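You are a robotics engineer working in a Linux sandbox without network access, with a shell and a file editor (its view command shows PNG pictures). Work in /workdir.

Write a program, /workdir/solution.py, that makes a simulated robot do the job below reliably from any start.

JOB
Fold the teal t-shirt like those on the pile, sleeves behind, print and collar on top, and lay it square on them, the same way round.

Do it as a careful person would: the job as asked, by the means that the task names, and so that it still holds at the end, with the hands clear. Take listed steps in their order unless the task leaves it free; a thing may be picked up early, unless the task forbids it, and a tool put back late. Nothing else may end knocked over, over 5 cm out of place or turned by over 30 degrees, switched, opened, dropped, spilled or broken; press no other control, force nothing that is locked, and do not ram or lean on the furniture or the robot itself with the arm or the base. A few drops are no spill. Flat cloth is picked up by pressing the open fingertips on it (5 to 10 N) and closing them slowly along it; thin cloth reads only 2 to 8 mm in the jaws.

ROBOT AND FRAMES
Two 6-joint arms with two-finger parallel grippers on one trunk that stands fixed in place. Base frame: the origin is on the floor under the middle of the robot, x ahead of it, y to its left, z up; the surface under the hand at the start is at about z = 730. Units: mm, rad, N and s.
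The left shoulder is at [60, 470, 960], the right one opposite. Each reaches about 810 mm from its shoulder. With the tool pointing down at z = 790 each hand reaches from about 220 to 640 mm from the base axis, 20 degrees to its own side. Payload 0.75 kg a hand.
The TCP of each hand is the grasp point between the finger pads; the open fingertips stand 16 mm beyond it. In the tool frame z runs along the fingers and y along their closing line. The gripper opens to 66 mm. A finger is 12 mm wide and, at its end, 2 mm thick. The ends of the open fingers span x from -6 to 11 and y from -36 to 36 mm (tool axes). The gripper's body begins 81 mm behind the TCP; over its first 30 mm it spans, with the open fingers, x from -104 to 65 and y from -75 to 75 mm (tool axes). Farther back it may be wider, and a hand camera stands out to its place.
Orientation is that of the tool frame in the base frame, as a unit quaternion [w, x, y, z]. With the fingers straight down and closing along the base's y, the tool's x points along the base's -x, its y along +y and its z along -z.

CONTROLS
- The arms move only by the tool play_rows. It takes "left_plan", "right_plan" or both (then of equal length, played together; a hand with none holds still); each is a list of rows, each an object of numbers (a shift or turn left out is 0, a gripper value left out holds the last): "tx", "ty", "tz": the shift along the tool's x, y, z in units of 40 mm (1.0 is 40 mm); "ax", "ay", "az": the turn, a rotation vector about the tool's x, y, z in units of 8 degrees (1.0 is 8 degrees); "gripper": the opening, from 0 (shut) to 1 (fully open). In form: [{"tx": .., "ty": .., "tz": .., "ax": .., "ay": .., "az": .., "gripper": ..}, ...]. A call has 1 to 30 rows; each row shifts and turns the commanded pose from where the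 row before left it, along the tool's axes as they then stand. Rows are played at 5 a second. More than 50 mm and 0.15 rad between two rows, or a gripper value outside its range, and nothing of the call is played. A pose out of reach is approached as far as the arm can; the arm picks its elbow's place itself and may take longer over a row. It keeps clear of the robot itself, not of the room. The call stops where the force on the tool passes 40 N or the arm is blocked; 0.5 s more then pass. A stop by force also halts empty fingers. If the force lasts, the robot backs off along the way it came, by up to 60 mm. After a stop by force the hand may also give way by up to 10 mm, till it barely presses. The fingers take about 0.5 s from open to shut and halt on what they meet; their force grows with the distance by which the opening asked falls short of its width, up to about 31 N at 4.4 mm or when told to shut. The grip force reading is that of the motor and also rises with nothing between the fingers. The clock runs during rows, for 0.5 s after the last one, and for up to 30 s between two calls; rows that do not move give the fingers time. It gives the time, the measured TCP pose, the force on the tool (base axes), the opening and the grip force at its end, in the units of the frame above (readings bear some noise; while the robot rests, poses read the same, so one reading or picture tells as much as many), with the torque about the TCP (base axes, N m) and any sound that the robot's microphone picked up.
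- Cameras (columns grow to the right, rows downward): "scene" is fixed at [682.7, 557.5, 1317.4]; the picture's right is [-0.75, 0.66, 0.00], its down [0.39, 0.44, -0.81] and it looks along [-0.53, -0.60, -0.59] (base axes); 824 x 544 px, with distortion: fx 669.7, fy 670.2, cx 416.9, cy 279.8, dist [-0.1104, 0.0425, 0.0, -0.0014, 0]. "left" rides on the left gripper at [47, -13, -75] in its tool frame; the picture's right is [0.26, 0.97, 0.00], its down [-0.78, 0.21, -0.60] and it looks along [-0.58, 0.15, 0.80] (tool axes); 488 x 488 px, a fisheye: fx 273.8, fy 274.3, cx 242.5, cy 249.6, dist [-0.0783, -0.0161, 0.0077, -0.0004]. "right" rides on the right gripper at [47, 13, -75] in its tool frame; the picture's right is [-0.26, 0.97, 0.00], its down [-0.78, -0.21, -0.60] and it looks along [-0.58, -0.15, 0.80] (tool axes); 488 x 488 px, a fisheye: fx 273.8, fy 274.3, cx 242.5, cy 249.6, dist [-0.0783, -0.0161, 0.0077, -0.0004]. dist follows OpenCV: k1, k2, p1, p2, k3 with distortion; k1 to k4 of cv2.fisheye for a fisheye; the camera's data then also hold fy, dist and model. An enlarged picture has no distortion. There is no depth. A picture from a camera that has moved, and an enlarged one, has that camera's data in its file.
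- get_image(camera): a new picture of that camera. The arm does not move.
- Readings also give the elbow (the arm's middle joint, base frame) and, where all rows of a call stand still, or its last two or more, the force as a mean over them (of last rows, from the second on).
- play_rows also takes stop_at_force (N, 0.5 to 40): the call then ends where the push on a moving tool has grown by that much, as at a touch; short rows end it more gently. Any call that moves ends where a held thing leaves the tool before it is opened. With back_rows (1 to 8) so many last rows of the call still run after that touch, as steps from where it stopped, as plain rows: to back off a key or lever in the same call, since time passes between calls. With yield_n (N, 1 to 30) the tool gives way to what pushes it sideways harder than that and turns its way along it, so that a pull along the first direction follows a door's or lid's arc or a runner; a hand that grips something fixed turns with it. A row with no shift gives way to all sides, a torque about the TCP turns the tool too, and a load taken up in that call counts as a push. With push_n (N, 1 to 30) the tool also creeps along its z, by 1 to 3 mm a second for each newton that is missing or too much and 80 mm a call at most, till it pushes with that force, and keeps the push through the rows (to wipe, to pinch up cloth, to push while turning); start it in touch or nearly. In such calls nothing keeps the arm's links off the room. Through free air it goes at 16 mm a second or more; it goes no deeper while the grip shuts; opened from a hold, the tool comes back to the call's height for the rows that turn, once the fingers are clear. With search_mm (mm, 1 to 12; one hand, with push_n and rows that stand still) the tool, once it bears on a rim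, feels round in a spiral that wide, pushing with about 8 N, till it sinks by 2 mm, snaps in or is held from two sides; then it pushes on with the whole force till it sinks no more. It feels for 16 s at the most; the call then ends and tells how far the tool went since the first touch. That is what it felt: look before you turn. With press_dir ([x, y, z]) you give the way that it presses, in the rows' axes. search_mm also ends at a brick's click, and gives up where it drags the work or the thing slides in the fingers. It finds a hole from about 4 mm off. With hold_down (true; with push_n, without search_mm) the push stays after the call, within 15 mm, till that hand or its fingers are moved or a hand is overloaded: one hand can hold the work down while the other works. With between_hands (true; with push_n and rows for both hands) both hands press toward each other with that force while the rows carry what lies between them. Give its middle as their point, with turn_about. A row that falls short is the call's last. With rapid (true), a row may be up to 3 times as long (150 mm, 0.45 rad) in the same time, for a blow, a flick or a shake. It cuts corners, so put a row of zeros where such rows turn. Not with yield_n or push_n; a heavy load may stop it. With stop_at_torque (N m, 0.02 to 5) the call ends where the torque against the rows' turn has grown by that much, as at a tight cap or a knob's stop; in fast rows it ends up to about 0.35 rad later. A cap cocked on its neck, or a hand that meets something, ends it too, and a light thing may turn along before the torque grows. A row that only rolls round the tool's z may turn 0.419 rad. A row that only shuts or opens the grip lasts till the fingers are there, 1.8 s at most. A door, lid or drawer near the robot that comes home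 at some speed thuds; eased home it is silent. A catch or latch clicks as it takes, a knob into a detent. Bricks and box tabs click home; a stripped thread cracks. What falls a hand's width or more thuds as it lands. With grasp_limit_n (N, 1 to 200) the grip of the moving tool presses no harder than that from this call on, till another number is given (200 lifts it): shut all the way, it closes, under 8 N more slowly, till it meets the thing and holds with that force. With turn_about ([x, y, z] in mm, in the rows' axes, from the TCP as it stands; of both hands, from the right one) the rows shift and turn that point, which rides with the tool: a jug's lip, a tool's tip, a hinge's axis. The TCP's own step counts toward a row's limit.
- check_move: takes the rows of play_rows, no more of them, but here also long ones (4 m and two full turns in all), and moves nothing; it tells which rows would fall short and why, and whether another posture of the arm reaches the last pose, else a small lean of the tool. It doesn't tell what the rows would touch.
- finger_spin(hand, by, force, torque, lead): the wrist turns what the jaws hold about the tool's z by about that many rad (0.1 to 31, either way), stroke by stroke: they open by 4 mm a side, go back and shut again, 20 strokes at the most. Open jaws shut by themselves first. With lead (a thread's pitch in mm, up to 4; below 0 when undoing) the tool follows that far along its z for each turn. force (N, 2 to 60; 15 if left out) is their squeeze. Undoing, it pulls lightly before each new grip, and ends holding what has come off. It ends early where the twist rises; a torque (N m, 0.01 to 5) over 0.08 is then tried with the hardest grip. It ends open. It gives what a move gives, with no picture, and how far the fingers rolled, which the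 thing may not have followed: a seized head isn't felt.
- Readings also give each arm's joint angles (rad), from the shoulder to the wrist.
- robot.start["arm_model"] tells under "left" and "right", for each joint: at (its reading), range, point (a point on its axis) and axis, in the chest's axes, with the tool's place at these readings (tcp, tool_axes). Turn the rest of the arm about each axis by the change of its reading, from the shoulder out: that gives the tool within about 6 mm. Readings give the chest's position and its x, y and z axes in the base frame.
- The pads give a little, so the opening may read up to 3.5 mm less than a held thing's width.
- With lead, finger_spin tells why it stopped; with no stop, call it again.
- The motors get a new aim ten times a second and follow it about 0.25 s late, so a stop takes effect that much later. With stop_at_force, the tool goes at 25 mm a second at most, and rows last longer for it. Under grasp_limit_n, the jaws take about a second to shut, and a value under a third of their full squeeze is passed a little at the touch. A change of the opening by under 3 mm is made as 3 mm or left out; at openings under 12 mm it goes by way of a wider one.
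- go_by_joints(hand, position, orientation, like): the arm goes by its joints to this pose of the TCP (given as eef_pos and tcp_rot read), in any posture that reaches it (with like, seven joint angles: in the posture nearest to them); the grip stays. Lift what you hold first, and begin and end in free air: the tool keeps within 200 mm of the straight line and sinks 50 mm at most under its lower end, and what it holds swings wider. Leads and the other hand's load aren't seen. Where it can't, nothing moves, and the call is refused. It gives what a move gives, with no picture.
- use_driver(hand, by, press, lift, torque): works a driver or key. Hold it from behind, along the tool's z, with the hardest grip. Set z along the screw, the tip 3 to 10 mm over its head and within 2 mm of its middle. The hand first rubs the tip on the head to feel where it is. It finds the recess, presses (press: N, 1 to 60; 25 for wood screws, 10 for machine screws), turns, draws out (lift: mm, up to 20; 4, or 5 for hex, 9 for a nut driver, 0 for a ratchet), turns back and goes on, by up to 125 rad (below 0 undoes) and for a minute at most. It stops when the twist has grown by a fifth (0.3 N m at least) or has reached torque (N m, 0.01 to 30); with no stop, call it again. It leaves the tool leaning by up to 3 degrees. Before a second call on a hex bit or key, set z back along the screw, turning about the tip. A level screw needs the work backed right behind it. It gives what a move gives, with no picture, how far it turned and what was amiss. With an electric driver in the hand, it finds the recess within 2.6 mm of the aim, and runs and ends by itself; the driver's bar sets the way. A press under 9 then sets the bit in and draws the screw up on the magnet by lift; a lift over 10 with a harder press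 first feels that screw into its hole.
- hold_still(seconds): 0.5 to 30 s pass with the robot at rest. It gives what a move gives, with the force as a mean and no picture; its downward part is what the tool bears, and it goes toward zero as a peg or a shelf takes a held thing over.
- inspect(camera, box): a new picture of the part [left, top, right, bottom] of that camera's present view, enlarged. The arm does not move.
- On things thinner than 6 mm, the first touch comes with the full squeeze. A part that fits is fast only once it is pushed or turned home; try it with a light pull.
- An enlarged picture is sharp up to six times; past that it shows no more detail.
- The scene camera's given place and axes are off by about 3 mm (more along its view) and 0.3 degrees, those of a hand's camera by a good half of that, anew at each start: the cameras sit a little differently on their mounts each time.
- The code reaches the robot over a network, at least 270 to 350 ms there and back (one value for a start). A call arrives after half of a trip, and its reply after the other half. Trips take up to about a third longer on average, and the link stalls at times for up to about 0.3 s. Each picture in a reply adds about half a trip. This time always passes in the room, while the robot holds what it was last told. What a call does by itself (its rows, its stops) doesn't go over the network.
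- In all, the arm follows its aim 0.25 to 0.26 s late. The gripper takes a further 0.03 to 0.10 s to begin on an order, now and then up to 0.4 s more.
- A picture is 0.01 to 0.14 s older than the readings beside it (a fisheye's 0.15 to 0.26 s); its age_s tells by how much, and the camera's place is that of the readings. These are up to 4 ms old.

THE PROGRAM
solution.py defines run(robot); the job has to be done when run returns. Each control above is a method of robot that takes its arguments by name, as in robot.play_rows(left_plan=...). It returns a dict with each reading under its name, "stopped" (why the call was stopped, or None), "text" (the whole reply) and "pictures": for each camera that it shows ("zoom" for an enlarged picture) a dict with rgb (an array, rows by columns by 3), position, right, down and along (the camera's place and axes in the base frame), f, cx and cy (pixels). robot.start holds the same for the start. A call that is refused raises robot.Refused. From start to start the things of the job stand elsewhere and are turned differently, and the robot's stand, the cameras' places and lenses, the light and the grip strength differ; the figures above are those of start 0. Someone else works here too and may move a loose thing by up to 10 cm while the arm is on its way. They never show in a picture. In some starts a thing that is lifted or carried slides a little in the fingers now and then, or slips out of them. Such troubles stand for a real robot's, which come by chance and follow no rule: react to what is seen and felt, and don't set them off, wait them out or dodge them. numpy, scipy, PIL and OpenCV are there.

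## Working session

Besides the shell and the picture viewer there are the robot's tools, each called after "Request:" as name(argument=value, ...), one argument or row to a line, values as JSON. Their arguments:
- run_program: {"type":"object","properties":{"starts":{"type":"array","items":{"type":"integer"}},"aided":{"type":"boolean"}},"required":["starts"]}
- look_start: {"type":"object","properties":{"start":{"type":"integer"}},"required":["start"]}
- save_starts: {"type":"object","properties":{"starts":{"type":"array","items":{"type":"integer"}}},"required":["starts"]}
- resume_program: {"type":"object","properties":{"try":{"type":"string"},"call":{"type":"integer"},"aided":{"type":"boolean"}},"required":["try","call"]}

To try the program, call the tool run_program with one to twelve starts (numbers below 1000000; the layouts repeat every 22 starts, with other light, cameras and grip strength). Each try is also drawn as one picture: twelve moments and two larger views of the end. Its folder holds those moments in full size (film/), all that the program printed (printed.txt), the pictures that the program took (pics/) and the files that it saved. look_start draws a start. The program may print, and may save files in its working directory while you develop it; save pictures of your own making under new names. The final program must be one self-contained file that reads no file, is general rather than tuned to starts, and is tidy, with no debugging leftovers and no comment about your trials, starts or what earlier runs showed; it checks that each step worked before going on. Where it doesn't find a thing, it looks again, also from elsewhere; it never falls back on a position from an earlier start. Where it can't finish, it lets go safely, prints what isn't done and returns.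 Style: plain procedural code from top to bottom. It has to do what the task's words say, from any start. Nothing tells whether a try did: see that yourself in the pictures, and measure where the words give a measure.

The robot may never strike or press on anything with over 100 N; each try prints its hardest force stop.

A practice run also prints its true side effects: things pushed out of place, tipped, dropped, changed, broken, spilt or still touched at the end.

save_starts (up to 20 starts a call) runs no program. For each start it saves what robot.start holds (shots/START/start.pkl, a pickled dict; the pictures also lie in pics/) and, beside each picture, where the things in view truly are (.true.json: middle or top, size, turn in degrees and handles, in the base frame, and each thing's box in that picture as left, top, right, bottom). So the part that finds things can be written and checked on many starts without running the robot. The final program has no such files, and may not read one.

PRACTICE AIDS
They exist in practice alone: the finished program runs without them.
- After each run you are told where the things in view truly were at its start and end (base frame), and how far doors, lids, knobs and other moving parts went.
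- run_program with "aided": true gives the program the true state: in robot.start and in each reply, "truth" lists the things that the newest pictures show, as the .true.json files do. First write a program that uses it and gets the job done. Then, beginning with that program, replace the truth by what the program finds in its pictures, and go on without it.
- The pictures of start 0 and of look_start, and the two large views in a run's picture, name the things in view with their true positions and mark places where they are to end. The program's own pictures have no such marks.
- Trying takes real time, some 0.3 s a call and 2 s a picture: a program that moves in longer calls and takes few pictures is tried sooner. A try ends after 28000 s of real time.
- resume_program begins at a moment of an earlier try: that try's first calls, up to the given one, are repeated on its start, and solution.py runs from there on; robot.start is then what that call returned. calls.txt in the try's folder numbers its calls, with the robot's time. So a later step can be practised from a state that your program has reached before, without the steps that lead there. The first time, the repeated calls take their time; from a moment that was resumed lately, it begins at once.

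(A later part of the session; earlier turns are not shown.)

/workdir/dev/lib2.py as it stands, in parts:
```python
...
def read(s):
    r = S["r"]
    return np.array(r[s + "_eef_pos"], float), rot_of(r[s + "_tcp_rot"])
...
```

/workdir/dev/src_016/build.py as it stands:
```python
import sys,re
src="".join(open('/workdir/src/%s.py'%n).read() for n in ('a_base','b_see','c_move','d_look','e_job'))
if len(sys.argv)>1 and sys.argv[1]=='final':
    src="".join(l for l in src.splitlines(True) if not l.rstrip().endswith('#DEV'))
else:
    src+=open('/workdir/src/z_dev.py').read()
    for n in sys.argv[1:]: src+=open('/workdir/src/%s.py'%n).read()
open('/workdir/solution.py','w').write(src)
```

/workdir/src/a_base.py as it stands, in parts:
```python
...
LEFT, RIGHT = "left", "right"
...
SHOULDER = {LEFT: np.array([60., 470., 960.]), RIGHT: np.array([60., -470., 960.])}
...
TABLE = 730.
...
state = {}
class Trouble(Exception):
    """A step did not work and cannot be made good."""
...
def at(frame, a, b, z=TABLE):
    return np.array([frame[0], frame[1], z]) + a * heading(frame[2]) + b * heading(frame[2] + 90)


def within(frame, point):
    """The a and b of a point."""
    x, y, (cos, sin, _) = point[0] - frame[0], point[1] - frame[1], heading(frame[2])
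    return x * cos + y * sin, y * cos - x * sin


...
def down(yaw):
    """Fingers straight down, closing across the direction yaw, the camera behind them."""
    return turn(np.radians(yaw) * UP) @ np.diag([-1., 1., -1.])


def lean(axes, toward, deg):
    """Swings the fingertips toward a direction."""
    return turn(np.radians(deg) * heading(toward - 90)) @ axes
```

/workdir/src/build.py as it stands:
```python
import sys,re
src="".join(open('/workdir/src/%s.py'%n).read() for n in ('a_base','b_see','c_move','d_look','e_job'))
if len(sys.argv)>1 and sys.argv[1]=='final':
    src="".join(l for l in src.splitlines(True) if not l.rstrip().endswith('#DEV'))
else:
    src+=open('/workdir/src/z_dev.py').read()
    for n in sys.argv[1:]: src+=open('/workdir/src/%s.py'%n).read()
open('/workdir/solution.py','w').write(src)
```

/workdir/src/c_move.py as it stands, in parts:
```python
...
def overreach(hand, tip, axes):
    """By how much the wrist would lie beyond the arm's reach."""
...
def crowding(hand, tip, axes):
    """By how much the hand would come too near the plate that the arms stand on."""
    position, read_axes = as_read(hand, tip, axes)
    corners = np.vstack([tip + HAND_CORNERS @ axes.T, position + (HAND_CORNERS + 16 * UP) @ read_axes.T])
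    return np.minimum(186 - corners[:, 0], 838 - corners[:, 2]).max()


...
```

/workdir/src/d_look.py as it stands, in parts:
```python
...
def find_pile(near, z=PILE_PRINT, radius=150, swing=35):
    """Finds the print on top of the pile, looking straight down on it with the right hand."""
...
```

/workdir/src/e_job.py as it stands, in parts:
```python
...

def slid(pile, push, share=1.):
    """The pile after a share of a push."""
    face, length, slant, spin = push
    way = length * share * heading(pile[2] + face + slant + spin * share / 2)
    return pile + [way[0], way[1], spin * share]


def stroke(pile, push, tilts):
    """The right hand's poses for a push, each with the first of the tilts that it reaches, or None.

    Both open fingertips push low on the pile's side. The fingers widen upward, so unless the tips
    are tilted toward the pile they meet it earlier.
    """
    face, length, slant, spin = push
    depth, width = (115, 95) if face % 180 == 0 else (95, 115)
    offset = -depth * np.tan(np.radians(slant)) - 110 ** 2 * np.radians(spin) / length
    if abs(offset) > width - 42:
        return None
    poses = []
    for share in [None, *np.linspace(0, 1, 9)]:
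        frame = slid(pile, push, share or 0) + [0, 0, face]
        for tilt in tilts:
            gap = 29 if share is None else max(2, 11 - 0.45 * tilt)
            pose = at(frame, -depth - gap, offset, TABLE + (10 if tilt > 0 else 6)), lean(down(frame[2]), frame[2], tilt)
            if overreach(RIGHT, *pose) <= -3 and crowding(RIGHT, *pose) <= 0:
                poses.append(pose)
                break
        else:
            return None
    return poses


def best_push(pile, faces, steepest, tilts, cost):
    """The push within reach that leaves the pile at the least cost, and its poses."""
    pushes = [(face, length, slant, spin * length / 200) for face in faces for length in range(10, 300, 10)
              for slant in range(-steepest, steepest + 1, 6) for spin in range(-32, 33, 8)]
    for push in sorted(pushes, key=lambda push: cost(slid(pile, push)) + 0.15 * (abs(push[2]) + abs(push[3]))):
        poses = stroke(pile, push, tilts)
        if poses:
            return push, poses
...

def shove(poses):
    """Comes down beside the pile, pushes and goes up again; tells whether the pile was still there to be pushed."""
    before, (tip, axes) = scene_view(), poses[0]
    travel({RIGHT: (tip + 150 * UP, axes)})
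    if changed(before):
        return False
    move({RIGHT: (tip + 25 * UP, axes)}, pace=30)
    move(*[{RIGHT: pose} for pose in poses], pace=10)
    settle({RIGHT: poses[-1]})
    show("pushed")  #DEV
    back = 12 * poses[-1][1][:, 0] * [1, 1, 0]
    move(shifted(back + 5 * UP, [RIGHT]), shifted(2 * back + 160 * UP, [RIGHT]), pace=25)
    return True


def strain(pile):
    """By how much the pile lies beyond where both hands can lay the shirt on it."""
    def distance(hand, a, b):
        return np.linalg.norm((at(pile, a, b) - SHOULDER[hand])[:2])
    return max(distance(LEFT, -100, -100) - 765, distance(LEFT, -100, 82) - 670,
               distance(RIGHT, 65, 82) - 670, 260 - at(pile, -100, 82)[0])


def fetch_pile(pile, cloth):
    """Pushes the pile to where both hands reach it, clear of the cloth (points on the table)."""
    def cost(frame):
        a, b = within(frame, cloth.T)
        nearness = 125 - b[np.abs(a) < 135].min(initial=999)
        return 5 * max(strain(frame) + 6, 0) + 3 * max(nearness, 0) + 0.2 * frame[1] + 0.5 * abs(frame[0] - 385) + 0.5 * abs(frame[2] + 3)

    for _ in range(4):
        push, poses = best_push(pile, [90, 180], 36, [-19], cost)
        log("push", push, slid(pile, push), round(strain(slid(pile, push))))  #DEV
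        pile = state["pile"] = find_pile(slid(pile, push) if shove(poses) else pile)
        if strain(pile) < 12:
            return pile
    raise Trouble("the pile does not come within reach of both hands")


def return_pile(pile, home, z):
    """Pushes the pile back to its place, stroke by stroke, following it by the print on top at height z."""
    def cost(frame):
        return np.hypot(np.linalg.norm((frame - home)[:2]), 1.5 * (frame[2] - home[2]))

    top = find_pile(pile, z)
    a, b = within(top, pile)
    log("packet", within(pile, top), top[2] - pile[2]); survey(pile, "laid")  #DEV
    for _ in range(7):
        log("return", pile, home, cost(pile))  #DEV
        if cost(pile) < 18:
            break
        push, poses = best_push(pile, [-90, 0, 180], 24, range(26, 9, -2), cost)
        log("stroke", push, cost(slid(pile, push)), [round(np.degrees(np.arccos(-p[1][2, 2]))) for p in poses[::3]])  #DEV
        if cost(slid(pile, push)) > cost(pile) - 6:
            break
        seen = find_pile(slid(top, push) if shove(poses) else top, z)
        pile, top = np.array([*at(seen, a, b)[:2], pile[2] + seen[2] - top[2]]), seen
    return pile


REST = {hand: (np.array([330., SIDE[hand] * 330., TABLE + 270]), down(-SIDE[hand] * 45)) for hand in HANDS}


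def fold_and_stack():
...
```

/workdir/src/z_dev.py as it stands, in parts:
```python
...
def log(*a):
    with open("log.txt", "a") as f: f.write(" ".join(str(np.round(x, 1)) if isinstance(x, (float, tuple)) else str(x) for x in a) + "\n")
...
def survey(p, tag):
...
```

```bash
cd /workdir/src; python3 - <<'E'
s=open('e_job.py').read()
i,j=s.index('def stroke('),s.index('def shove(')
s=s[:i]+'''def stroke(pile, push, tilts):
    """The right hand's poses for a push, each with the first of the tilts that it reaches, or None.

    Both open fingertips push low on the pile's side. The fingers widen upward, so unless the tips
    are tilted toward the pile they meet it earlier.
    """
    face, length, slant, spin = push
    depth, width = (115, 95) if face % 180 == 0 else (95, 115)
    offset = -depth * np.tan(np.radians(slant)) - 110 ** 2 * np.radians(spin) / length
    if abs(offset) > width - 42:
        return None
    poses = []
    for share in [None, *np.linspace(0, 1, 9)]:
        frame = slid(pile, push, share or 0) + [0, 0, face]
        for tilt in tilts:
            gap = 29 if share is None else max(2, 11 - 0.45 * tilt)
            tip, axes = at(frame, -depth - gap, offset, TABLE + (10 if tilt > 0 else 6)), lean(down(frame[2]), frame[2], tilt)
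            cramped = np.linalg.norm(tip - 216 * axes[:, 2] - SHOULDER[RIGHT]) < 265
            if overreach(RIGHT, tip, axes) <= -3 and crowding(RIGHT, tip, axes) <= 0 and not cramped:
                poses.append((tip, axes))
                break
        else:
            return None
    return poses


def pushes(faces, steepest):
    return [(face, length, slant, spin * length / 200) for face in faces for length in range(10, 300, 10)
            for slant in range(-steepest, steepest + 1, 6) for spin in range(-40, 41, 8)]


'''+s[j:]
i,j=s.index('def fetch_pile('),s.index('REST = ')
s=s[:i]+'''def fetch_pile(pile, cloth):
    """Pushes the pile to where both hands reach it, clear of the cloth (points on the table)."""
    def cost(push):
        frame = slid(pile, push)
        a, b = within(frame, cloth.T)
        nearness = 125 - b[np.abs(a) < 135].min(initial=999)
        return (5 * max(strain(frame) + 4, 0) + 3 * max(nearness, 0) + 0.2 * push[1] + 0.5 * abs(frame[2] + 3)
                + push[1] * np.radians(max(abs(push[2]) - 10, 0)) + 0.2 * (abs(push[2]) + abs(push[3])))

    for _ in range(4):
        ahead, aside = within(pile, (385, -175))
        face = 180 if -ahead > abs(aside) and ahead < -100 else 90
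        push = next((push for push in sorted(pushes([face], 36), key=cost)
                     if stroke(pile, push, OUTWARD) and stroke(slid(pile, push), (face - 180, 40, 24 * np.sign(push[2]), 0), INWARD[:-2])), None)
        if push is None:
            break
        log("push", push, slid(pile, push), round(strain(slid(pile, push))))  #DEV
        pile = state["pile"] = find_pile(slid(pile, push) if shove(stroke(pile, push, OUTWARD)) else pile)
        if strain(pile) < 12:
            return pile
    raise Trouble("the pile does not come within reach of both hands")


def return_pile(pile, home, z):
    """Pushes the pile back to its place, stroke by stroke, following it by the print on top at height z."""
    def miss(frame):
        return np.hypot(np.linalg.norm((frame - home)[:2]), 1.5 * (frame[2] - home[2]))

    top = find_pile(pile, z)
    a, b = within(top, pile)
    log("packet", within(pile, top), top[2] - pile[2]); survey(pile, "laid")  #DEV
    for _ in range(7):
        log("return", pile, home, miss(pile))  #DEV
        ranked = sorted(pushes([-90, 0, 180], 24), key=lambda push: miss(slid(pile, push)) + 0.15 * (abs(push[2]) + abs(push[3])))
        push = next((push for push in ranked if miss(slid(pile, push)) < miss(pile) - 10 and stroke(pile, push, INWARD)), None)
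        if miss(pile) < 22 or push is None:
            break
        log("stroke", push, miss(slid(pile, push)), [round(np.degrees(np.arccos(-p[1][2, 2]))) for p in stroke(pile, push, INWARD)[::3]])  #DEV
        seen = find_pile(slid(top, push) if shove(stroke(pile, push, INWARD)) else top, z)
        pile, top = np.array([*at(seen, a, b)[:2], pile[2] + seen[2] - top[2]]), seen
    return pile


'''+s[j:]
s=s.replace('''def slid(''','''OUTWARD, INWARD = [-19], range(26, 7, -2)


def slid(''')
open('e_job.py','w').write(s)
E
python3 build.py; cd ../dev; python3 dry2.py 0 1 2 3 4 5 6 7 8 9 10 > /tmp/o1.txt & python3 dry2.py 11 12 13 14 15 16 17 18 19 20 21 > /tmp/o2.txt; wait; cat /tmp/o1.txt /tmp/o2.txt | sed "s/('near', 'take_side'): -8, ('near', 'fold_onto_pile')://; s/  */ /g" | cut -c1-330
```

```text
0 sim 178 cpu 2 { -22} ['push [ 90. 130. 24. -15.6] [ 403.4 -186.5 -13.6] -2', 'stroke [-90. 130. 24. 15.6] 0.0 [18, 26, 26, 26]']
1 sim 181 cpu 2 { -22} ['push [ 90. 160. 6. -25.6] [ 363.2 -187.6 -10.6] -4', 'stroke [-90. 160. 6. 25.6] 0.0 [24, 26, 26, 26]']
Not done: the pile does not come within reach of both hands
2 sim 135 cpu 2 {} ['push [ 90. 130. 6. -15.6] [ 302.7 -172.2 -10.6] 40', 'push [90. 10. -6. -0.4] [ 305.6 -162.6 -11. ] 37', 'push [90. 10. -6. -0.4] [ 308.6 -153.1 -11.4] 33', 'push [90. 10. 6. -1.6] [ 309.7 -143.1 -13. ] 29', 'TROUBLE the pile does not come within reach of both hands']
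3 sim 181 cpu 2 { -22} ['push [ 90. 200. 36. -8.] [ 399.5 -185.7 -15. ] -7', 'stroke [-90. 200. 24. 24.] 27.8 [18, 26, 26, 26]']
4 sim 184 cpu 2 { -18} ['push [ 90. 150. 36. -6.] [ 393. -164.1 -4. ] -4', 'stroke [-90. 150. 24. 18.] 23.9 [20, 26, 26, 26]', 'stroke [ 0. 20. 6. -4.] 13.5 [12, 22, 24, 26]']
5 sim 179 cpu 2 { -22} ['push [ 90. 120. 0. 0.] [ 361. -192.6 -14. ] -8', 'stroke [-90. 120. 0. 0.] 0.0 [18, 26, 26, 26]']
Not done: the pile does not come within reach of both hands
6 sim 136 cpu 2 {} ['push [ 90. 160. 6. -19.2] [ 310.5 -168.3 -12.2] 30', 'push [90. 10. 0. -1.2] [ 312.7 -158.5 -13.4] 26', 'push [90. 10. 0. -1.2] [ 315.1 -148.8 -14.6] 21', 'push [90. 10. 0. -1.2] [ 317.8 -139.2 -15.8] 16', 'TROUBLE the pile does not come within reach of both hands']
7 sim 181 cpu 2 { -22} ['push [ 90. 200. 12. -16.] [ 362.4 -179.4 -8. ] -6', 'stroke [-90. 200. 12. 16.] 0.0 [22, 26, 26, 26]']
8 sim 178 cpu 2 { -22} ['push [180. 160. -6. -6.4] [ 380.3 -245.1 -35.4] -5', 'stroke [ 0. 160. -6. 6.4] 0.0 [8, 26, 26, 26]']
9 sim 179 cpu 2 { -22} ['push [ 90. 140. 18. -28.] [ 397.4 -190.4 -16. ] -5', 'stroke [-90. 140. 18. 22.4] 10.8 [18, 26, 26, 26]']
10 sim 181 cpu 2 { -22} ['push [ 90. 160. 30. -32.] [ 380.9 -187.8 -13. ] -5', 'stroke [-90. 160. 24. 19.2] 39.5 [22, 26, 26, 26]']
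11 sim 186 cpu 2 { -22} ['push [ 90. 190. 36. -15.2] [ 404.9 -181.1 -13.2] -5', 'stroke [-90. 190. 24. 22.8] 29.5 [16, 26, 26, 26]', 'stroke [ 0. 30. 6. -6.] 7.8 [8, 18, 22, 26]']
12 sim 179 cpu 2 { -22} ['push [ 90. 90. 6. -10.8] [ 421.2 -230. -35.8] -8', 'stroke [-90. 90. 6. 10.8] 0.0 [10, 24, 26, 26]']
13 sim 178 cpu 2 { -22} ['push [ 90. 130. 24. -26.] [ 379. -184.2 -11. ] -5', 'stroke [-90. 130. 24. 15.6] 19.6 [22, 26, 26, 26]']
14 sim 181 cpu 2 { -22} ['push [ 90. 160. 12. -32.] [ 364.2 -178. -11. ] -14', 'stroke [-90. 160. 12. 32.] 0.0 [22, 26, 26, 26]']
15 sim 179 cpu 2 { -22} ['push [ 90. 80. 12. -16.] [ 403.4 -214.4 -26. ] -5', 'stroke [-90. 80. 12. 16.] 0.0 [16, 26, 26, 26]']
16 sim 181 cpu 2 { -20} ['push [ 90. 170. -12. -34.] [ 350.1 -167.2 -2. ] 7', 'stroke [-90. 170. -12. 34.] 0.0 [22, 26, 26, 24]']
17 sim 169 cpu 2 { -18} ['push [ 90. 180. 36. -7.2] [ 404.9 -169.7 -6.2] 0', 'stroke [-90. 180. 24. 21.6] 26.3 [18, 26, 26, 26]']
18 sim 169 cpu 2 { -22} ['push [ 90. 200. 12. -24.] [ 375.4 -183.4 -12. ] -9', 'stroke [-90. 200. 12. 24.] 0.0 [20, 26, 26, 26]']
19 sim 180 cpu 2 { -22} ['push [ 90. 140. 12. -28.] [ 400.1 -185.2 -12. ] 0', 'stroke [-90. 140. 12. 28.] 0.0 [18, 26, 26, 26]']
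20 sim 177 cpu 2 { -22} ['push [ 90. 120. -6. -24.] [ 351.2 -183.1 -8. ] -4', 'stroke [-90. 120. -6. 24.] 0.0 [24, 26, 26, 26]']
21 sim 223 cpu 2 { -22} ['push [180. 200. -6. -24.] [ 352.4 -256.9 -44. ] -10', 'stroke [ 0. 190. -18. 7.6] 73.3 [8, 26, 26, 26]', 'stroke [ 0. 40. 18. -1.6] 61.4 [10, 24, 26, 26]', 'stroke [180. 30. -24. 6.] 47.2 [12, 20, 20, 22]', 'stroke [ 0. 30. 24. 0.] 35.4 [8, 18, 24, 26]']
```

```bash
cd /workdir/src; python3 - <<'E'
s=open('e_job.py').read()
def sub(a,b):
    global s
    assert a in s,a; s=s.replace(a,b,1)
sub('''0.2 * push[1] + 0.5 * abs(frame[2] + 3)
                + push[1] * np.radians(max(abs(push[2]) - 10, 0)) + 0.2 * (abs(push[2]) + abs(push[3])))''','''max(frame[0] - 395, 0) + abs(frame[2] + 5)
                + 0.2 * push[1] + 0.5 * abs(push[2]) + 0.3 * abs(push[3]))''')
sub('''key=cost)
                     if stroke(pile, push, OUTWARD) and stroke(slid(pile, push), (face - 180, 40, 24 * np.sign(push[2]), 0), INWARD[:-2])), None)''','''key=cost) if stroke(pile, push, OUTWARD)), None)''')
open('e_job.py','w').write(s)
E
python3 build.py; cd ../dev; python3 dry2.py 0 1 2 3 4 5 6 7 8 9 10 > /tmp/o1.txt & python3 dry2.py 11 12 13 14 15 16 17 18 19 20 21 > /tmp/o2.txt; wait; cat /tmp/o1.txt /tmp/o2.txt | sed "s/('near', 'take_side'): -8, ('near', 'fold_onto_pile')://; s/  */ /g; s/sim.*cpu .//; s/stroke/s/g" | cut -c1-250
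```

```text
0  { -22} ['push [ 90. 150. 36. -12.] [ 364.5 -182.8 -10. ] -7', 's [-90. 150. 24. 18.] 25.2 [24, 26, 26, 26]']
1  { -22} ['push [ 90. 160. 6. -25.6] [ 363.2 -187.6 -10.6] -4', 's [-90. 160. 6. 25.6] 0.0 [24, 26, 26, 26]']
Not done: the pile does not come within reach of both hands
2  {} ['push [ 90. 130. 6. -15.6] [ 302.7 -172.2 -10.6] 40', 'push [90. 10. 0. -0.8] [ 304.7 -162.4 -11.4] 37', 'push [90. 10. 0. -0.8] [ 306.7 -152.6 -12.2] 34', 'push [90. 10. 0. -0.8] [ 308.9 -142.8 -13. ] 30', 'TROUBLE the pile does not come with
3  { -20} ['push [ 90. 220. 36. 0.] [ 377.3 -174.6 -7. ] -5', 's [-90. 220. 24. 17.6] 29.1 [22, 26, 26, 26]']
4  { -18} ['push [ 90. 150. 36. -6.] [ 393. -164.1 -4. ] -4', 's [-90. 150. 24. 18.] 23.9 [20, 26, 26, 26]', 's [ 0. 20. 6. -4.] 13.5 [12, 22, 24, 26]']
5  { -22} ['push [ 90. 130. 0. 5.2] [ 357.7 -181.6 -8.8] -7', 's [-90. 130. 0. -5.2] 0.0 [18, 26, 26, 26]']
Not done: the pile does not come within reach of both hands
6  {} ['push [ 90. 160. 6. -19.2] [ 310.5 -168.3 -12.2] 30', 'push [90. 10. 0. -1.2] [ 312.7 -158.5 -13.4] 26', 'push [90. 10. 0. -1.2] [ 315.1 -148.8 -14.6] 21', 'push [90. 10. 0. -1.2] [ 317.8 -139.2 -15.8] 16', 'TROUBLE the pile does not come with
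7  { -22} ['push [ 90. 200. 12. -16.] [ 362.4 -179.4 -8. ] -6', 's [-90. 200. 12. 16.] 0.0 [22, 26, 26, 26]']
8  { -22, ('r q6', 'return_pile'): -2} ['push [180. 190. -6. 0.] [ 350.4 -235. -29. ] -5', 's [-90. 130. 24. 15.6] 152.5 [26, 26, 26, 26]']
9  { -22} ['push [ 90. 150. 24. -24.] [ 375. -188. -12.] -4', 's [-90. 150. 24. 18.] 11.9 [22, 26, 26, 26]']
10  { -22} ['push [ 90. 160. 30. -32.] [ 380.9 -187.8 -13. ] -5', 's [-90. 160. 24. 19.2] 39.5 [22, 26, 26, 26]']
11  { -19} ['push [ 90. 210. 36. -8.4] [ 384.2 -170.5 -6.4] -6', 's [-90. 210. 24. 25.2] 28.4 [22, 26, 26, 26]']
12  { -22} ['push [ 90. 120. 18. 9.6] [ 388.6 -192.1 -15.4] -5', 's [-90. 120. 18. -9.6] 0.0 [14, 26, 26, 26]']
13  { -22} ['push [ 90. 130. 24. -26.] [ 379. -184.2 -11. ] -5', 's [-90. 130. 24. 15.6] 19.6 [22, 26, 26, 26]']
14  { -22} ['push [ 90. 160. 18. -32.] [ 348.5 -183.7 -11. ] -6', 's [-90. 160. 18. 25.6] 13.1 [26, 26, 26, 26]']
15  { -22} ['push [ 90. 120. 30. 0.] [ 354. -181.2 -10. ] -10', 's [-90. 120. 24. 4.8] 10.4 [24, 26, 26, 26]']
16  { -20} ['push [ 90. 170. -12. -34.] [ 350.1 -167.2 -2. ] 7', 's [-90. 170. -12. 34.] 0.0 [22, 26, 26, 24]']
17  { -18} ['push [ 90. 180. 36. -7.2] [ 404.9 -169.7 -6.2] 0', 's [-90. 180. 24. 21.6] 26.3 [18, 26, 26, 26]']
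18  { -22} ['push [ 90. 200. 12. -24.] [ 375.4 -183.4 -12. ] -9', 's [-90. 200. 12. 24.] 0.0 [20, 26, 26, 26]']
19  { -22} ['push [ 90. 160. 24. -25.6] [ 360.9 -178.7 -9.6] -11', 's [-90. 160. 24. 19.2] 13.1 [24, 26, 26, 26]']
20  { -22} ['push [ 90. 120. -6. -24.] [ 351.2 -183.1 -8. ] -4', 's [-90. 120. -6. 24.] 0.0 [24, 26, 26, 26]']
21  { -22} ['push [180. 240. -24. 0.] [ 337.4 -213.3 -20. ] -7', 's [-90. 230. 24. 27.6] 122.1 [26, 26, 26, 26]']
```

```bash
cd /workdir/src; python3 - <<'E'
s=open('e_job.py').read()
def sub(a,b):
    global s
    assert a in s,a; s=s.replace(a,b,1)
sub('''max(frame[0] - 395, 0) + abs(frame[2] + 5)
                + 0.2 * push[1] + 0.5 * abs(push[2]) + 0.3 * abs(push[3]))''','''abs(frame[0] - 400) * (0.4 if push[0] == 90 else 2)
                + 0.6 * abs(frame[2] + 5) + 0.2 * push[1] + 0.6 * abs(push[2]) + 0.3 * abs(push[3]))''')
sub('cramped = np','cramped = face == 0 and np')
open('e_job.py','w').write(s)
E
python3 build.py; cd ../dev; python3 dry2.py 0 1 2 3 4 5 6 7 8 9 10 > /tmp/o1.txt & python3 dry2.py 11 12 13 14 15 16 17 18 19 20 21 > /tmp/o2.txt; wait; cat /tmp/o1.txt /tmp/o2.txt | sed "s/('near', 'take_side'): -8, ('near', 'fold_onto_pile')://; s/  */ /g; s/sim.*cpu .//; s/stroke/s/g" | cut -c1-200
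```

```text
0  { -22} ['push [ 90. 120. 36. -24.] [ 391.4 -202.1 -22. ] -10', 's [-90. 120. 24. 14.4] 37.9 [18, 26, 26, 26]', 's [ 0. 30. 0. -3.6] 25.4 [8, 20, 26, 26]']
1  { -22} ['push [ 90. 150. 6. -30.] [ 370.3 -196.8 -15. ] -4', 's [-90. 150. 6. 30.] 0.0 [22, 26, 26, 26]']
2  { -22} ['push [ 90. 130. -6. -20.8] [ 335.7 -174.6 -15.8] -2', 's [-90. 130. -6. 20.8] 0.0 [20, 26, 26, 26]']
3  { -22} ['push [ 90. 200. 36. -8.] [ 399.5 -185.7 -15. ] -7', 's [-90. 200. 24. 24.] 27.8 [18, 26, 26, 26]']
4  { -18} ['push [ 90. 150. 36. -6.] [ 393. -164.1 -4. ] -4', 's [-90. 150. 24. 18.] 23.9 [20, 26, 26, 26]', 's [ 0. 20. 6. -4.] 13.5 [12, 22, 24, 26]']
5  { -22} ['push [ 90. 130. -6. 0.] [ 376.5 -186.8 -14. ] -10', 's [-90. 130. -6. 0.] 0.0 [14, 26, 26, 26]']
6  { -22} ['push [ 90. 150. -18. -18.] [ 371.3 -187. -11. ] -4', 's [-90. 150. -18. 18.] 0.0 [16, 26, 26, 26]']
7  { -22} ['push [ 90. 180. 12. -28.8] [ 386.4 -195.9 -20.8] -15', 's [-90. 180. 12. 28.8] 0.0 [18, 26, 26, 26]']
8  { -22} ['push [180. 150. -12. -6.] [ 398.1 -239.8 -35. ] -4', 's [ 0. 150. -12. 6.] 0.0 [24, 26, 26, 26]']
9  { -22} ['push [ 90. 140. 18. -28.] [ 397.4 -190.4 -16. ] -5', 's [-90. 140. 18. 22.4] 10.8 [18, 26, 26, 26]']
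10  { -22} ['push [ 90. 160. 30. -32.] [ 380.9 -187.8 -13. ] -5', 's [-90. 160. 24. 19.2] 39.5 [22, 26, 26, 26]']
11  { -22} ['push [ 90. 190. 36. -15.2] [ 404.9 -181.1 -13.2] -5', 's [-90. 190. 24. 22.8] 29.5 [16, 26, 26, 26]', 's [ 0. 30. 6. -6.] 7.8 [8, 18, 22, 26]']
12  { -22} ['push [ 90. 100. 18. 0.] [ 396.2 -212.7 -25. ] -6', 's [-90. 100. 18. 0.] 0.0 [16, 26, 26, 26]']
13  { -22} ['push [ 90. 130. 24. -26.] [ 379. -184.2 -11. ] -5', 's [-90. 130. 24. 15.6] 19.6 [22, 26, 26, 26]']
14  { -22} ['push [ 90. 160. 12. -32.] [ 364.2 -178. -11. ] -14', 's [-90. 160. 12. 32.] 0.0 [22, 26, 26, 26]']
15  { -22} ['push [ 90. 80. 12. -16.] [ 403.4 -214.4 -26. ] -5', 's [-90. 80. 12. 16.] 0.0 [16, 26, 26, 26]']
16  { -20} ['push [ 90. 170. -12. -34.] [ 350.1 -167.2 -2. ] 7', 's [-90. 170. -12. 34.] 0.0 [22, 26, 26, 24]']
17  { -18} ['push [ 90. 180. 36. -7.2] [ 404.9 -169.7 -6.2] 0', 's [-90. 180. 24. 21.6] 26.3 [18, 26, 26, 26]']
18  { -22} ['push [ 90. 200. 12. -24.] [ 375.4 -183.4 -12. ] -9', 's [-90. 200. 12. 24.] 0.0 [20, 26, 26, 26]']
19  { -22} ['push [ 90. 150. 24. -30.] [ 370.6 -185.1 -14. ] -13', 's [-90. 150. 24. 18.] 23.9 [22, 26, 26, 26]']
20  { -22} ['push [ 90. 120. -6. -24.] [ 351.2 -183.1 -8. ] -4', 's [-90. 120. -6. 24.] 0.0 [24, 26, 26, 26]']
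21  { -22} ['push [180. 190. -12. -22.8] [ 372. -249.5 -42.8] -9', 's [ 0. 190. -18. 30.4] 13.5 [8, 26, 26, 26]']
```

Request:
run_program(
  starts=[44,46,47,52,54,55,60,65],
  aided=true,
)

```text
start 44: the program crashed; ended at 209 s after 124 calls; force stops 0; side effects: tee pile was pushed out of place; picture: runs/017_start44/film.png
truly, at the start (base frame, mm): teal t-shirt middle [442.0, 136.0, 732.0], its own corners (two of the hem, then the upper outer ends) [[184.0, 13.0, 732.0], [244.0, 341.0, 732.0], [600.0, 364.0, 733.0], [510.0, -133.0, 733.0]], the middle of its top edge [642.0, 100.0, 732.0], 100% lying open; folded teal t-shirt middle [444.0, -310.0, 761.0], turned -88.0 degrees; folded teal t-shirt middle [455.0, -317.0, 740.0], turned -91.0 degrees
truly, at the end (base frame, mm): teal t-shirt middle [363.0, -155.0, 787.0], its own corners (two of the hem, then the upper outer ends) [[462.0, -109.0, 775.0], [437.0, -135.0, 773.0], [393.0, -137.0, 772.0], [378.0, -187.0, 795.0]], the middle of its top edge [477.0, -152.0, 783.0], 25% lying open; folded teal t-shirt middle [381.0, -164.0, 761.0], turned -88.0 degrees; folded teal t-shirt middle [399.0, -183.0, 740.0], turned -90.0 degrees
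truly, parts that move: top sink counter drawer slides from 0 (shut) to 475 (open) mm: 0 at the start, 0 to 0 on the way, 0 at the end; spray bottle trigger turns from 0 (shut) to 20 (open) degrees: -0 at the start, -0 to -0 on the way, -0 at the end
Traceback (most recent call last):
  File "solution.py", line 817, in run
    fold_and_stack()
    ~~~~~~~~~~~~~~^^
  File "solution.py", line 808, in fold_and_stack
    pile = return_pile(pile, home, PILE_PRINT + 32)
  File "solution.py", line 779, in return_pile
    log("packet", within(pile, top), top[2] - pile[2]); survey(pile, "laid")  #DEV
                                                        ~~~~~~^^^^^^^^^^^^^^
  File "solution.py", line 861, in survey
    s = ext(sl[0], 772); o = np.repeat([s[:2].mean(), s[2:].mean()], 2); t = sh[0]; P = np.r_[sl[0]["centre"][:2], sl[0]["yaw"] + 90]
  File "solution.py", line 857, in ext
    l, u, rr, d = t["box"]; k = (1120 - z) / c["f"]
                  ~^^^^^^^
KeyError: 'box'

start 46: the program crashed; ended at 257 s after 160 calls; force stops 0; side effects: tee pile was pushed out of place; picture: runs/017_start46/film.png
truly, at the start (base frame, mm): teal t-shirt middle [415.0, 166.0, 732.0], its own corners (two of the hem, then the upper outer ends) [[188.0, -7.0, 732.0], [179.0, 326.0, 732.0], [523.0, 422.0, 733.0], [537.0, -83.0, 733.0]], the middle of its top edge [618.0, 172.0, 732.0], 100% lying open; folded teal t-shirt middle [310.0, -302.0, 761.0], turned -85.0 degrees; folded teal t-shirt middle [324.0, -307.0, 740.0], turned -88.0 degrees
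truly, at the end (base frame, mm): teal t-shirt middle [336.0, -160.0, 785.0], its own corners (two of the hem, then the upper outer ends) [[433.0, -121.0, 781.0], [393.0, -156.0, 773.0], [363.0, -139.0, 773.0], [365.0, -187.0, 791.0]], the middle of its top edge [451.0, -174.0, 774.0], 29% lying open; folded teal t-shirt middle [352.0, -163.0, 761.0], turned -96.0 degrees; folded teal t-shirt middle [358.0, -189.0, 740.0], turned -97.0 degrees
truly, parts that move: top sink counter drawer slides from 0 (shut) to 475 (open) mm: 0 at the start, 0 to 0 on the way, 0 at the end
Traceback (most recent call last):
  File "solution.py", line 817, in run
    fold_and_stack()
    ~~~~~~~~~~~~~~^^
  File "solution.py", line 808, in fold_and_stack
    pile = return_pile(pile, home, PILE_PRINT + 32)
  File "solution.py", line 779, in return_pile
    log("packet", within(pile, top), top[2] - pile[2]); survey(pile, "laid")  #DEV
                                                        ~~~~~~^^^^^^^^^^^^^^
  File "solution.py", line 861, in survey
    s = ext(sl[0], 772); o = np.repeat([s[:2].mean(), s[2:].mean()], 2); t = sh[0]; P = np.r_[sl[0]["centre"][:2], sl[0]["yaw"] + 90]
  File "solution.py", line 857, in ext
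    l, u, rr, d = t["box"]; k = (1120 - z) / c["f"]
                  ~^^^^^^^
KeyError: 'box'

start 47: the program crashed; ended at 227 s after 127 calls; force stops 0; side effects: tee pile was pushed out of place; picture: runs/017_start47/film.png
truly, at the start (base frame, mm): teal t-shirt middle [459.0, 137.0, 732.0], its own corners (two of the hem, then the upper outer ends) [[206.0, 5.0, 732.0], [254.0, 335.0, 732.0], [609.0, 371.0, 733.0], [537.0, -129.0, 733.0]], the middle of its top edge [660.0, 108.0, 732.0], 100% lying open; folded teal t-shirt middle [484.0, -367.0, 761.0], turned -97.0 degrees
truly, at the end (base frame, mm): teal t-shirt middle [391.0, -149.0, 787.0], its own corners (two of the hem, then the upper outer ends) [[471.0, -156.0, 782.0], [457.0, -166.0, 773.0], [435.0, -152.0, 774.0], [415.0, -185.0, 793.0]], the middle of its top edge [499.0, -191.0, 777.0], 29% lying open; folded teal t-shirt middle [404.0, -159.0, 761.0], turned -117.0 degrees; folded teal t-shirt middle [409.0, -192.0, 740.0], turned -113.0 degrees
truly, parts that move: spray bottle trigger turns from 0 (shut) to 20 (open) degrees: -0 at the start, -0 to -0 on the way, -0 at the end
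Traceback (most recent call last):
  File "solution.py", line 817, in run
    fold_and_stack()
    ~~~~~~~~~~~~~~^^
  File "solution.py", line 808, in fold_and_stack
    pile = return_pile(pile, home, PILE_PRINT + 32)
  File "solution.py", line 779, in return_pile
    log("packet", within(pile, top), top[2] - pile[2]); survey(pile, "laid")  #DEV
                                                        ~~~~~~^^^^^^^^^^^^^^
  File "solution.py", line 861, in survey
    s = ext(sl[0], 772); o = np.repeat([s[:2].mean(), s[2:].mean()], 2); t = sh[0]; P = np.r_[sl[0]["centre"][:2], sl[0]["yaw"] + 90]
  File "solution.py", line 857, in ext
    l, u, rr, d = t["box"]; k = (1120 - z) / c["f"]
                  ~^^^^^^^
KeyError: 'box'

start 52: the program crashed; ended at 260 s after 157 calls; force stops 0; side effects: tee pile was pushed out of place; picture: runs/017_start52/film.png
truly, at the start (base frame, mm): teal t-shirt middle [465.0, 134.0, 732.0], its own corners (two of the hem, then the upper outer ends) [[277.0, -80.0, 732.0], [202.0, 244.0, 732.0], [520.0, 406.0, 733.0], [634.0, -85.0, 733.0]], the middle of its top edge [662.0, 180.0, 732.0], 100% lying open; folded teal t-shirt middle [506.0, -344.0, 761.0], turned -119.0 degrees; folded teal t-shirt middle [510.0, -351.0, 740.0], turned -121.0 degrees
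truly, at the end (base frame, mm): teal t-shirt middle [386.0, -200.0, 787.0], its own corners (two of the hem, then the upper outer ends) [[485.0, -215.0, 773.0], [432.0, -210.0, 787.0], [431.0, -194.0, 777.0], [407.0, -238.0, 794.0]], the middle of its top edge [492.0, -257.0, 776.0], 28% lying open; folded teal t-shirt middle [407.0, -210.0, 761.0], turned -120.0 degrees; folded teal t-shirt middle [415.0, -233.0, 740.0], turned -121.0 degrees
Traceback (most recent call last):
  File "solution.py", line 817, in run
    fold_and_stack()
    ~~~~~~~~~~~~~~^^
  File "solution.py", line 808, in fold_and_stack
    pile = return_pile(pile, home, PILE_PRINT + 32)
  File "solution.py", line 779, in return_pile
    log("packet", within(pile, top), top[2] - pile[2]); survey(pile, "laid")  #DEV
                                                        ~~~~~~^^^^^^^^^^^^^^
  File "solution.py", line 861, in survey
    s = ext(sl[0], 772); o = np.repeat([s[:2].mean(), s[2:].mean()], 2); t = sh[0]; P = np.r_[sl[0]["centre"][:2], sl[0]["yaw"] + 90]
  File "solution.py", line 857, in ext
    l, u, rr, d = t["box"]; k = (1120 - z) / c["f"]
                  ~^^^^^^^
KeyError: 'box'

start 54: the program crashed; ended at 275 s after 162 calls; force stops 0; side effects: tee pile was pushed out of place; picture: runs/017_start54/film.png
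truly, at the start (base frame, mm): teal t-shirt middle [472.0, 117.0, 732.0], its own corners (two of the hem, then the upper outer ends) [[283.0, -97.0, 732.0], [209.0, 228.0, 732.0], [527.0, 389.0, 733.0], [640.0, -103.0, 733.0]], the middle of its top edge [670.0, 163.0, 732.0], 100% lying open
truly, at the end (base frame, mm): teal t-shirt middle [388.0, -150.0, 784.0], its own corners (two of the hem, then the upper outer ends) [[495.0, -129.0, 773.0], [477.0, -158.0, 773.0], [424.0, -131.0, 772.0], [409.0, -190.0, 781.0]], the middle of its top edge [496.0, -157.0, 779.0], 28% lying open; folded teal t-shirt middle [398.0, -157.0, 761.0], turned -101.0 degrees; folded teal t-shirt middle [409.0, -183.0, 740.0], turned -101.0 degrees
truly, parts that move: top sink counter drawer slides from 0 (shut) to 475 (open) mm: 0 at the start, 0 to 0 on the way, 0 at the end; second sink counter drawer slides from 0 (shut) to 475 (open) mm: 0 at the start, 0 to 0 on the way, 0 at the end
Traceback (most recent call last):
  File "solution.py", line 817, in run
    fold_and_stack()
    ~~~~~~~~~~~~~~^^
  File "solution.py", line 808, in fold_and_stack
    pile = return_pile(pile, home, PILE_PRINT + 32)
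  File "solution.py", line 779, in return_pile
    log("packet", within(pile, top), top[2] - pile[2]); survey(pile, "laid")  #DEV
                                                        ~~~~~~^^^^^^^^^^^^^^
  File "solution.py", line 861, in survey
    s = ext(sl[0], 772); o = np.repeat([s[:2].mean(), s[2:].mean()], 2); t = sh[0]; P = np.r_[sl[0]["centre"][:2], sl[0]["yaw"] + 90]
  File "solution.py", line 857, in ext
    l, u, rr, d = t["box"]; k = (1120 - z) / c["f"]
                  ~^^^^^^^
KeyError: 'box'

start 55: the program ran to its end; ended at 216 s after 131 calls; force stops 0; side effects: tee pile was pushed out of place; picture: runs/017_start55/film.png
truly, at the start (base frame, mm): teal t-shirt middle [501.0, 135.0, 732.0], its own corners (two of the hem, then the upper outer ends) [[248.0, 4.0, 732.0], [296.0, 334.0, 732.0], [652.0, 368.0, 733.0], [577.0, -131.0, 732.0]], the middle of its top edge [702.0, 105.0, 732.0], 100% lying open
truly, at the end (base frame, mm): teal t-shirt middle [390.0, -46.0, 766.0], its own corners (two of the hem, then the upper outer ends) [[390.0, -17.0, 731.0], [281.0, -70.0, 732.0], [341.0, -90.0, 766.0], [427.0, -32.0, 731.0]], the middle of its top edge [405.0, -112.0, 778.0], 22% lying open; folded teal t-shirt middle [433.0, -174.0, 761.0], turned -104.0 degrees; folded teal t-shirt middle [444.0, -201.0, 740.0], turned -104.0 degrees
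truly, parts that move: spray bottle trigger turns from 0 (shut) to 20 (open) degrees: -0 at the start, -0 to -0 on the way, -0 at the end
Not done: the shirt slipped out of the right hand

start 60: the program crashed; ended at 231 s after 128 calls; force stops 0; side effects: tee pile was pushed out of place; picture: runs/017_start60/film.png
truly, at the start (base frame, mm): teal t-shirt middle [458.0, 129.0, 732.0], its own corners (two of the hem, then the upper outer ends) [[192.0, 26.0, 732.0], [275.0, 348.0, 732.0], [632.0, 345.0, 733.0], [506.0, -144.0, 733.0]], the middle of its top edge [654.0, 79.0, 732.0], 100% lying open; folded teal t-shirt middle [359.0, -337.0, 761.0], turned -58.0 degrees; folded teal t-shirt middle [371.0, -342.0, 740.0], turned -61.0 degrees
truly, at the end (base frame, mm): teal t-shirt middle [330.0, -134.0, 787.0], its own corners (two of the hem, then the upper outer ends) [[418.0, -115.0, 773.0], [389.0, -114.0, 773.0], [381.0, -117.0, 777.0], [355.0, -161.0, 799.0]], the middle of its top edge [453.0, -138.0, 773.0], 29% lying open; folded teal t-shirt middle [347.0, -141.0, 761.0], turned -96.0 degrees; folded teal t-shirt middle [354.0, -166.0, 740.0], turned -97.0 degrees
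Traceback (most recent call last):
  File "solution.py", line 817, in run
    fold_and_stack()
    ~~~~~~~~~~~~~~^^
  File "solution.py", line 808, in fold_and_stack
    pile = return_pile(pile, home, PILE_PRINT + 32)
  File "solution.py", line 779, in return_pile
    log("packet", within(pile, top), top[2] - pile[2]); survey(pile, "laid")  #DEV
                                                        ~~~~~~^^^^^^^^^^^^^^
  File "solution.py", line 861, in survey
    s = ext(sl[0], 772); o = np.repeat([s[:2].mean(), s[2:].mean()], 2); t = sh[0]; P = np.r_[sl[0]["centre"][:2], sl[0]["yaw"] + 90]
  File "solution.py", line 857, in ext
    l, u, rr, d = t["box"]; k = (1120 - z) / c["f"]
                  ~^^^^^^^
KeyError: 'box'

start 65: the program crashed; ended at 295 s after 169 calls; force stops 0; side effects: tee pile was pushed out of place; picture: runs/017_start65/film.png
truly, at the start (base frame, mm): teal t-shirt middle [498.0, 131.0, 732.0], its own corners (two of the hem, then the upper outer ends) [[273.0, -43.0, 732.0], [261.0, 290.0, 732.0], [604.0, 387.0, 733.0], [622.0, -117.0, 733.0]], the middle of its top edge [701.0, 138.0, 732.0], 100% lying open; folded teal t-shirt middle [532.0, -352.0, 761.0], turned -97.0 degrees; folded teal t-shirt middle [541.0, -367.0, 740.0], turned -100.0 degrees
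truly, at the end (base frame, mm): teal t-shirt middle [343.0, -201.0, 785.0], its own corners (two of the hem, then the upper outer ends) [[430.0, -197.0, 773.0], [404.0, -232.0, 778.0], [373.0, -213.0, 772.0], [356.0, -237.0, 789.0]], the middle of its top edge [461.0, -238.0, 773.0], 30% lying open; folded teal t-shirt middle [352.0, -208.0, 761.0], turned -109.0 degrees; folded teal t-shirt middle [365.0, -231.0, 740.0], turned -113.0 degrees
Traceback (most recent call last):
  File "solution.py", line 817, in run
    fold_and_stack()
    ~~~~~~~~~~~~~~^^
  File "solution.py", line 808, in fold_and_stack
    pile = return_pile(pile, home, PILE_PRINT + 32)
  File "solution.py", line 779, in return_pile
    log("packet", within(pile, top), top[2] - pile[2]); survey(pile, "laid")  #DEV
                                                        ~~~~~~^^^^^^^^^^^^^^
  File "solution.py", line 861, in survey
    s = ext(sl[0], 772); o = np.repeat([s[:2].mean(), s[2:].mean()], 2); t = sh[0]; P = np.r_[sl[0]["centre"][:2], sl[0]["yaw"] + 90]
  File "solution.py", line 857, in ext
    l, u, rr, d = t["box"]; k = (1120 - z) / c["f"]
                  ~^^^^^^^
KeyError: 'box'
```

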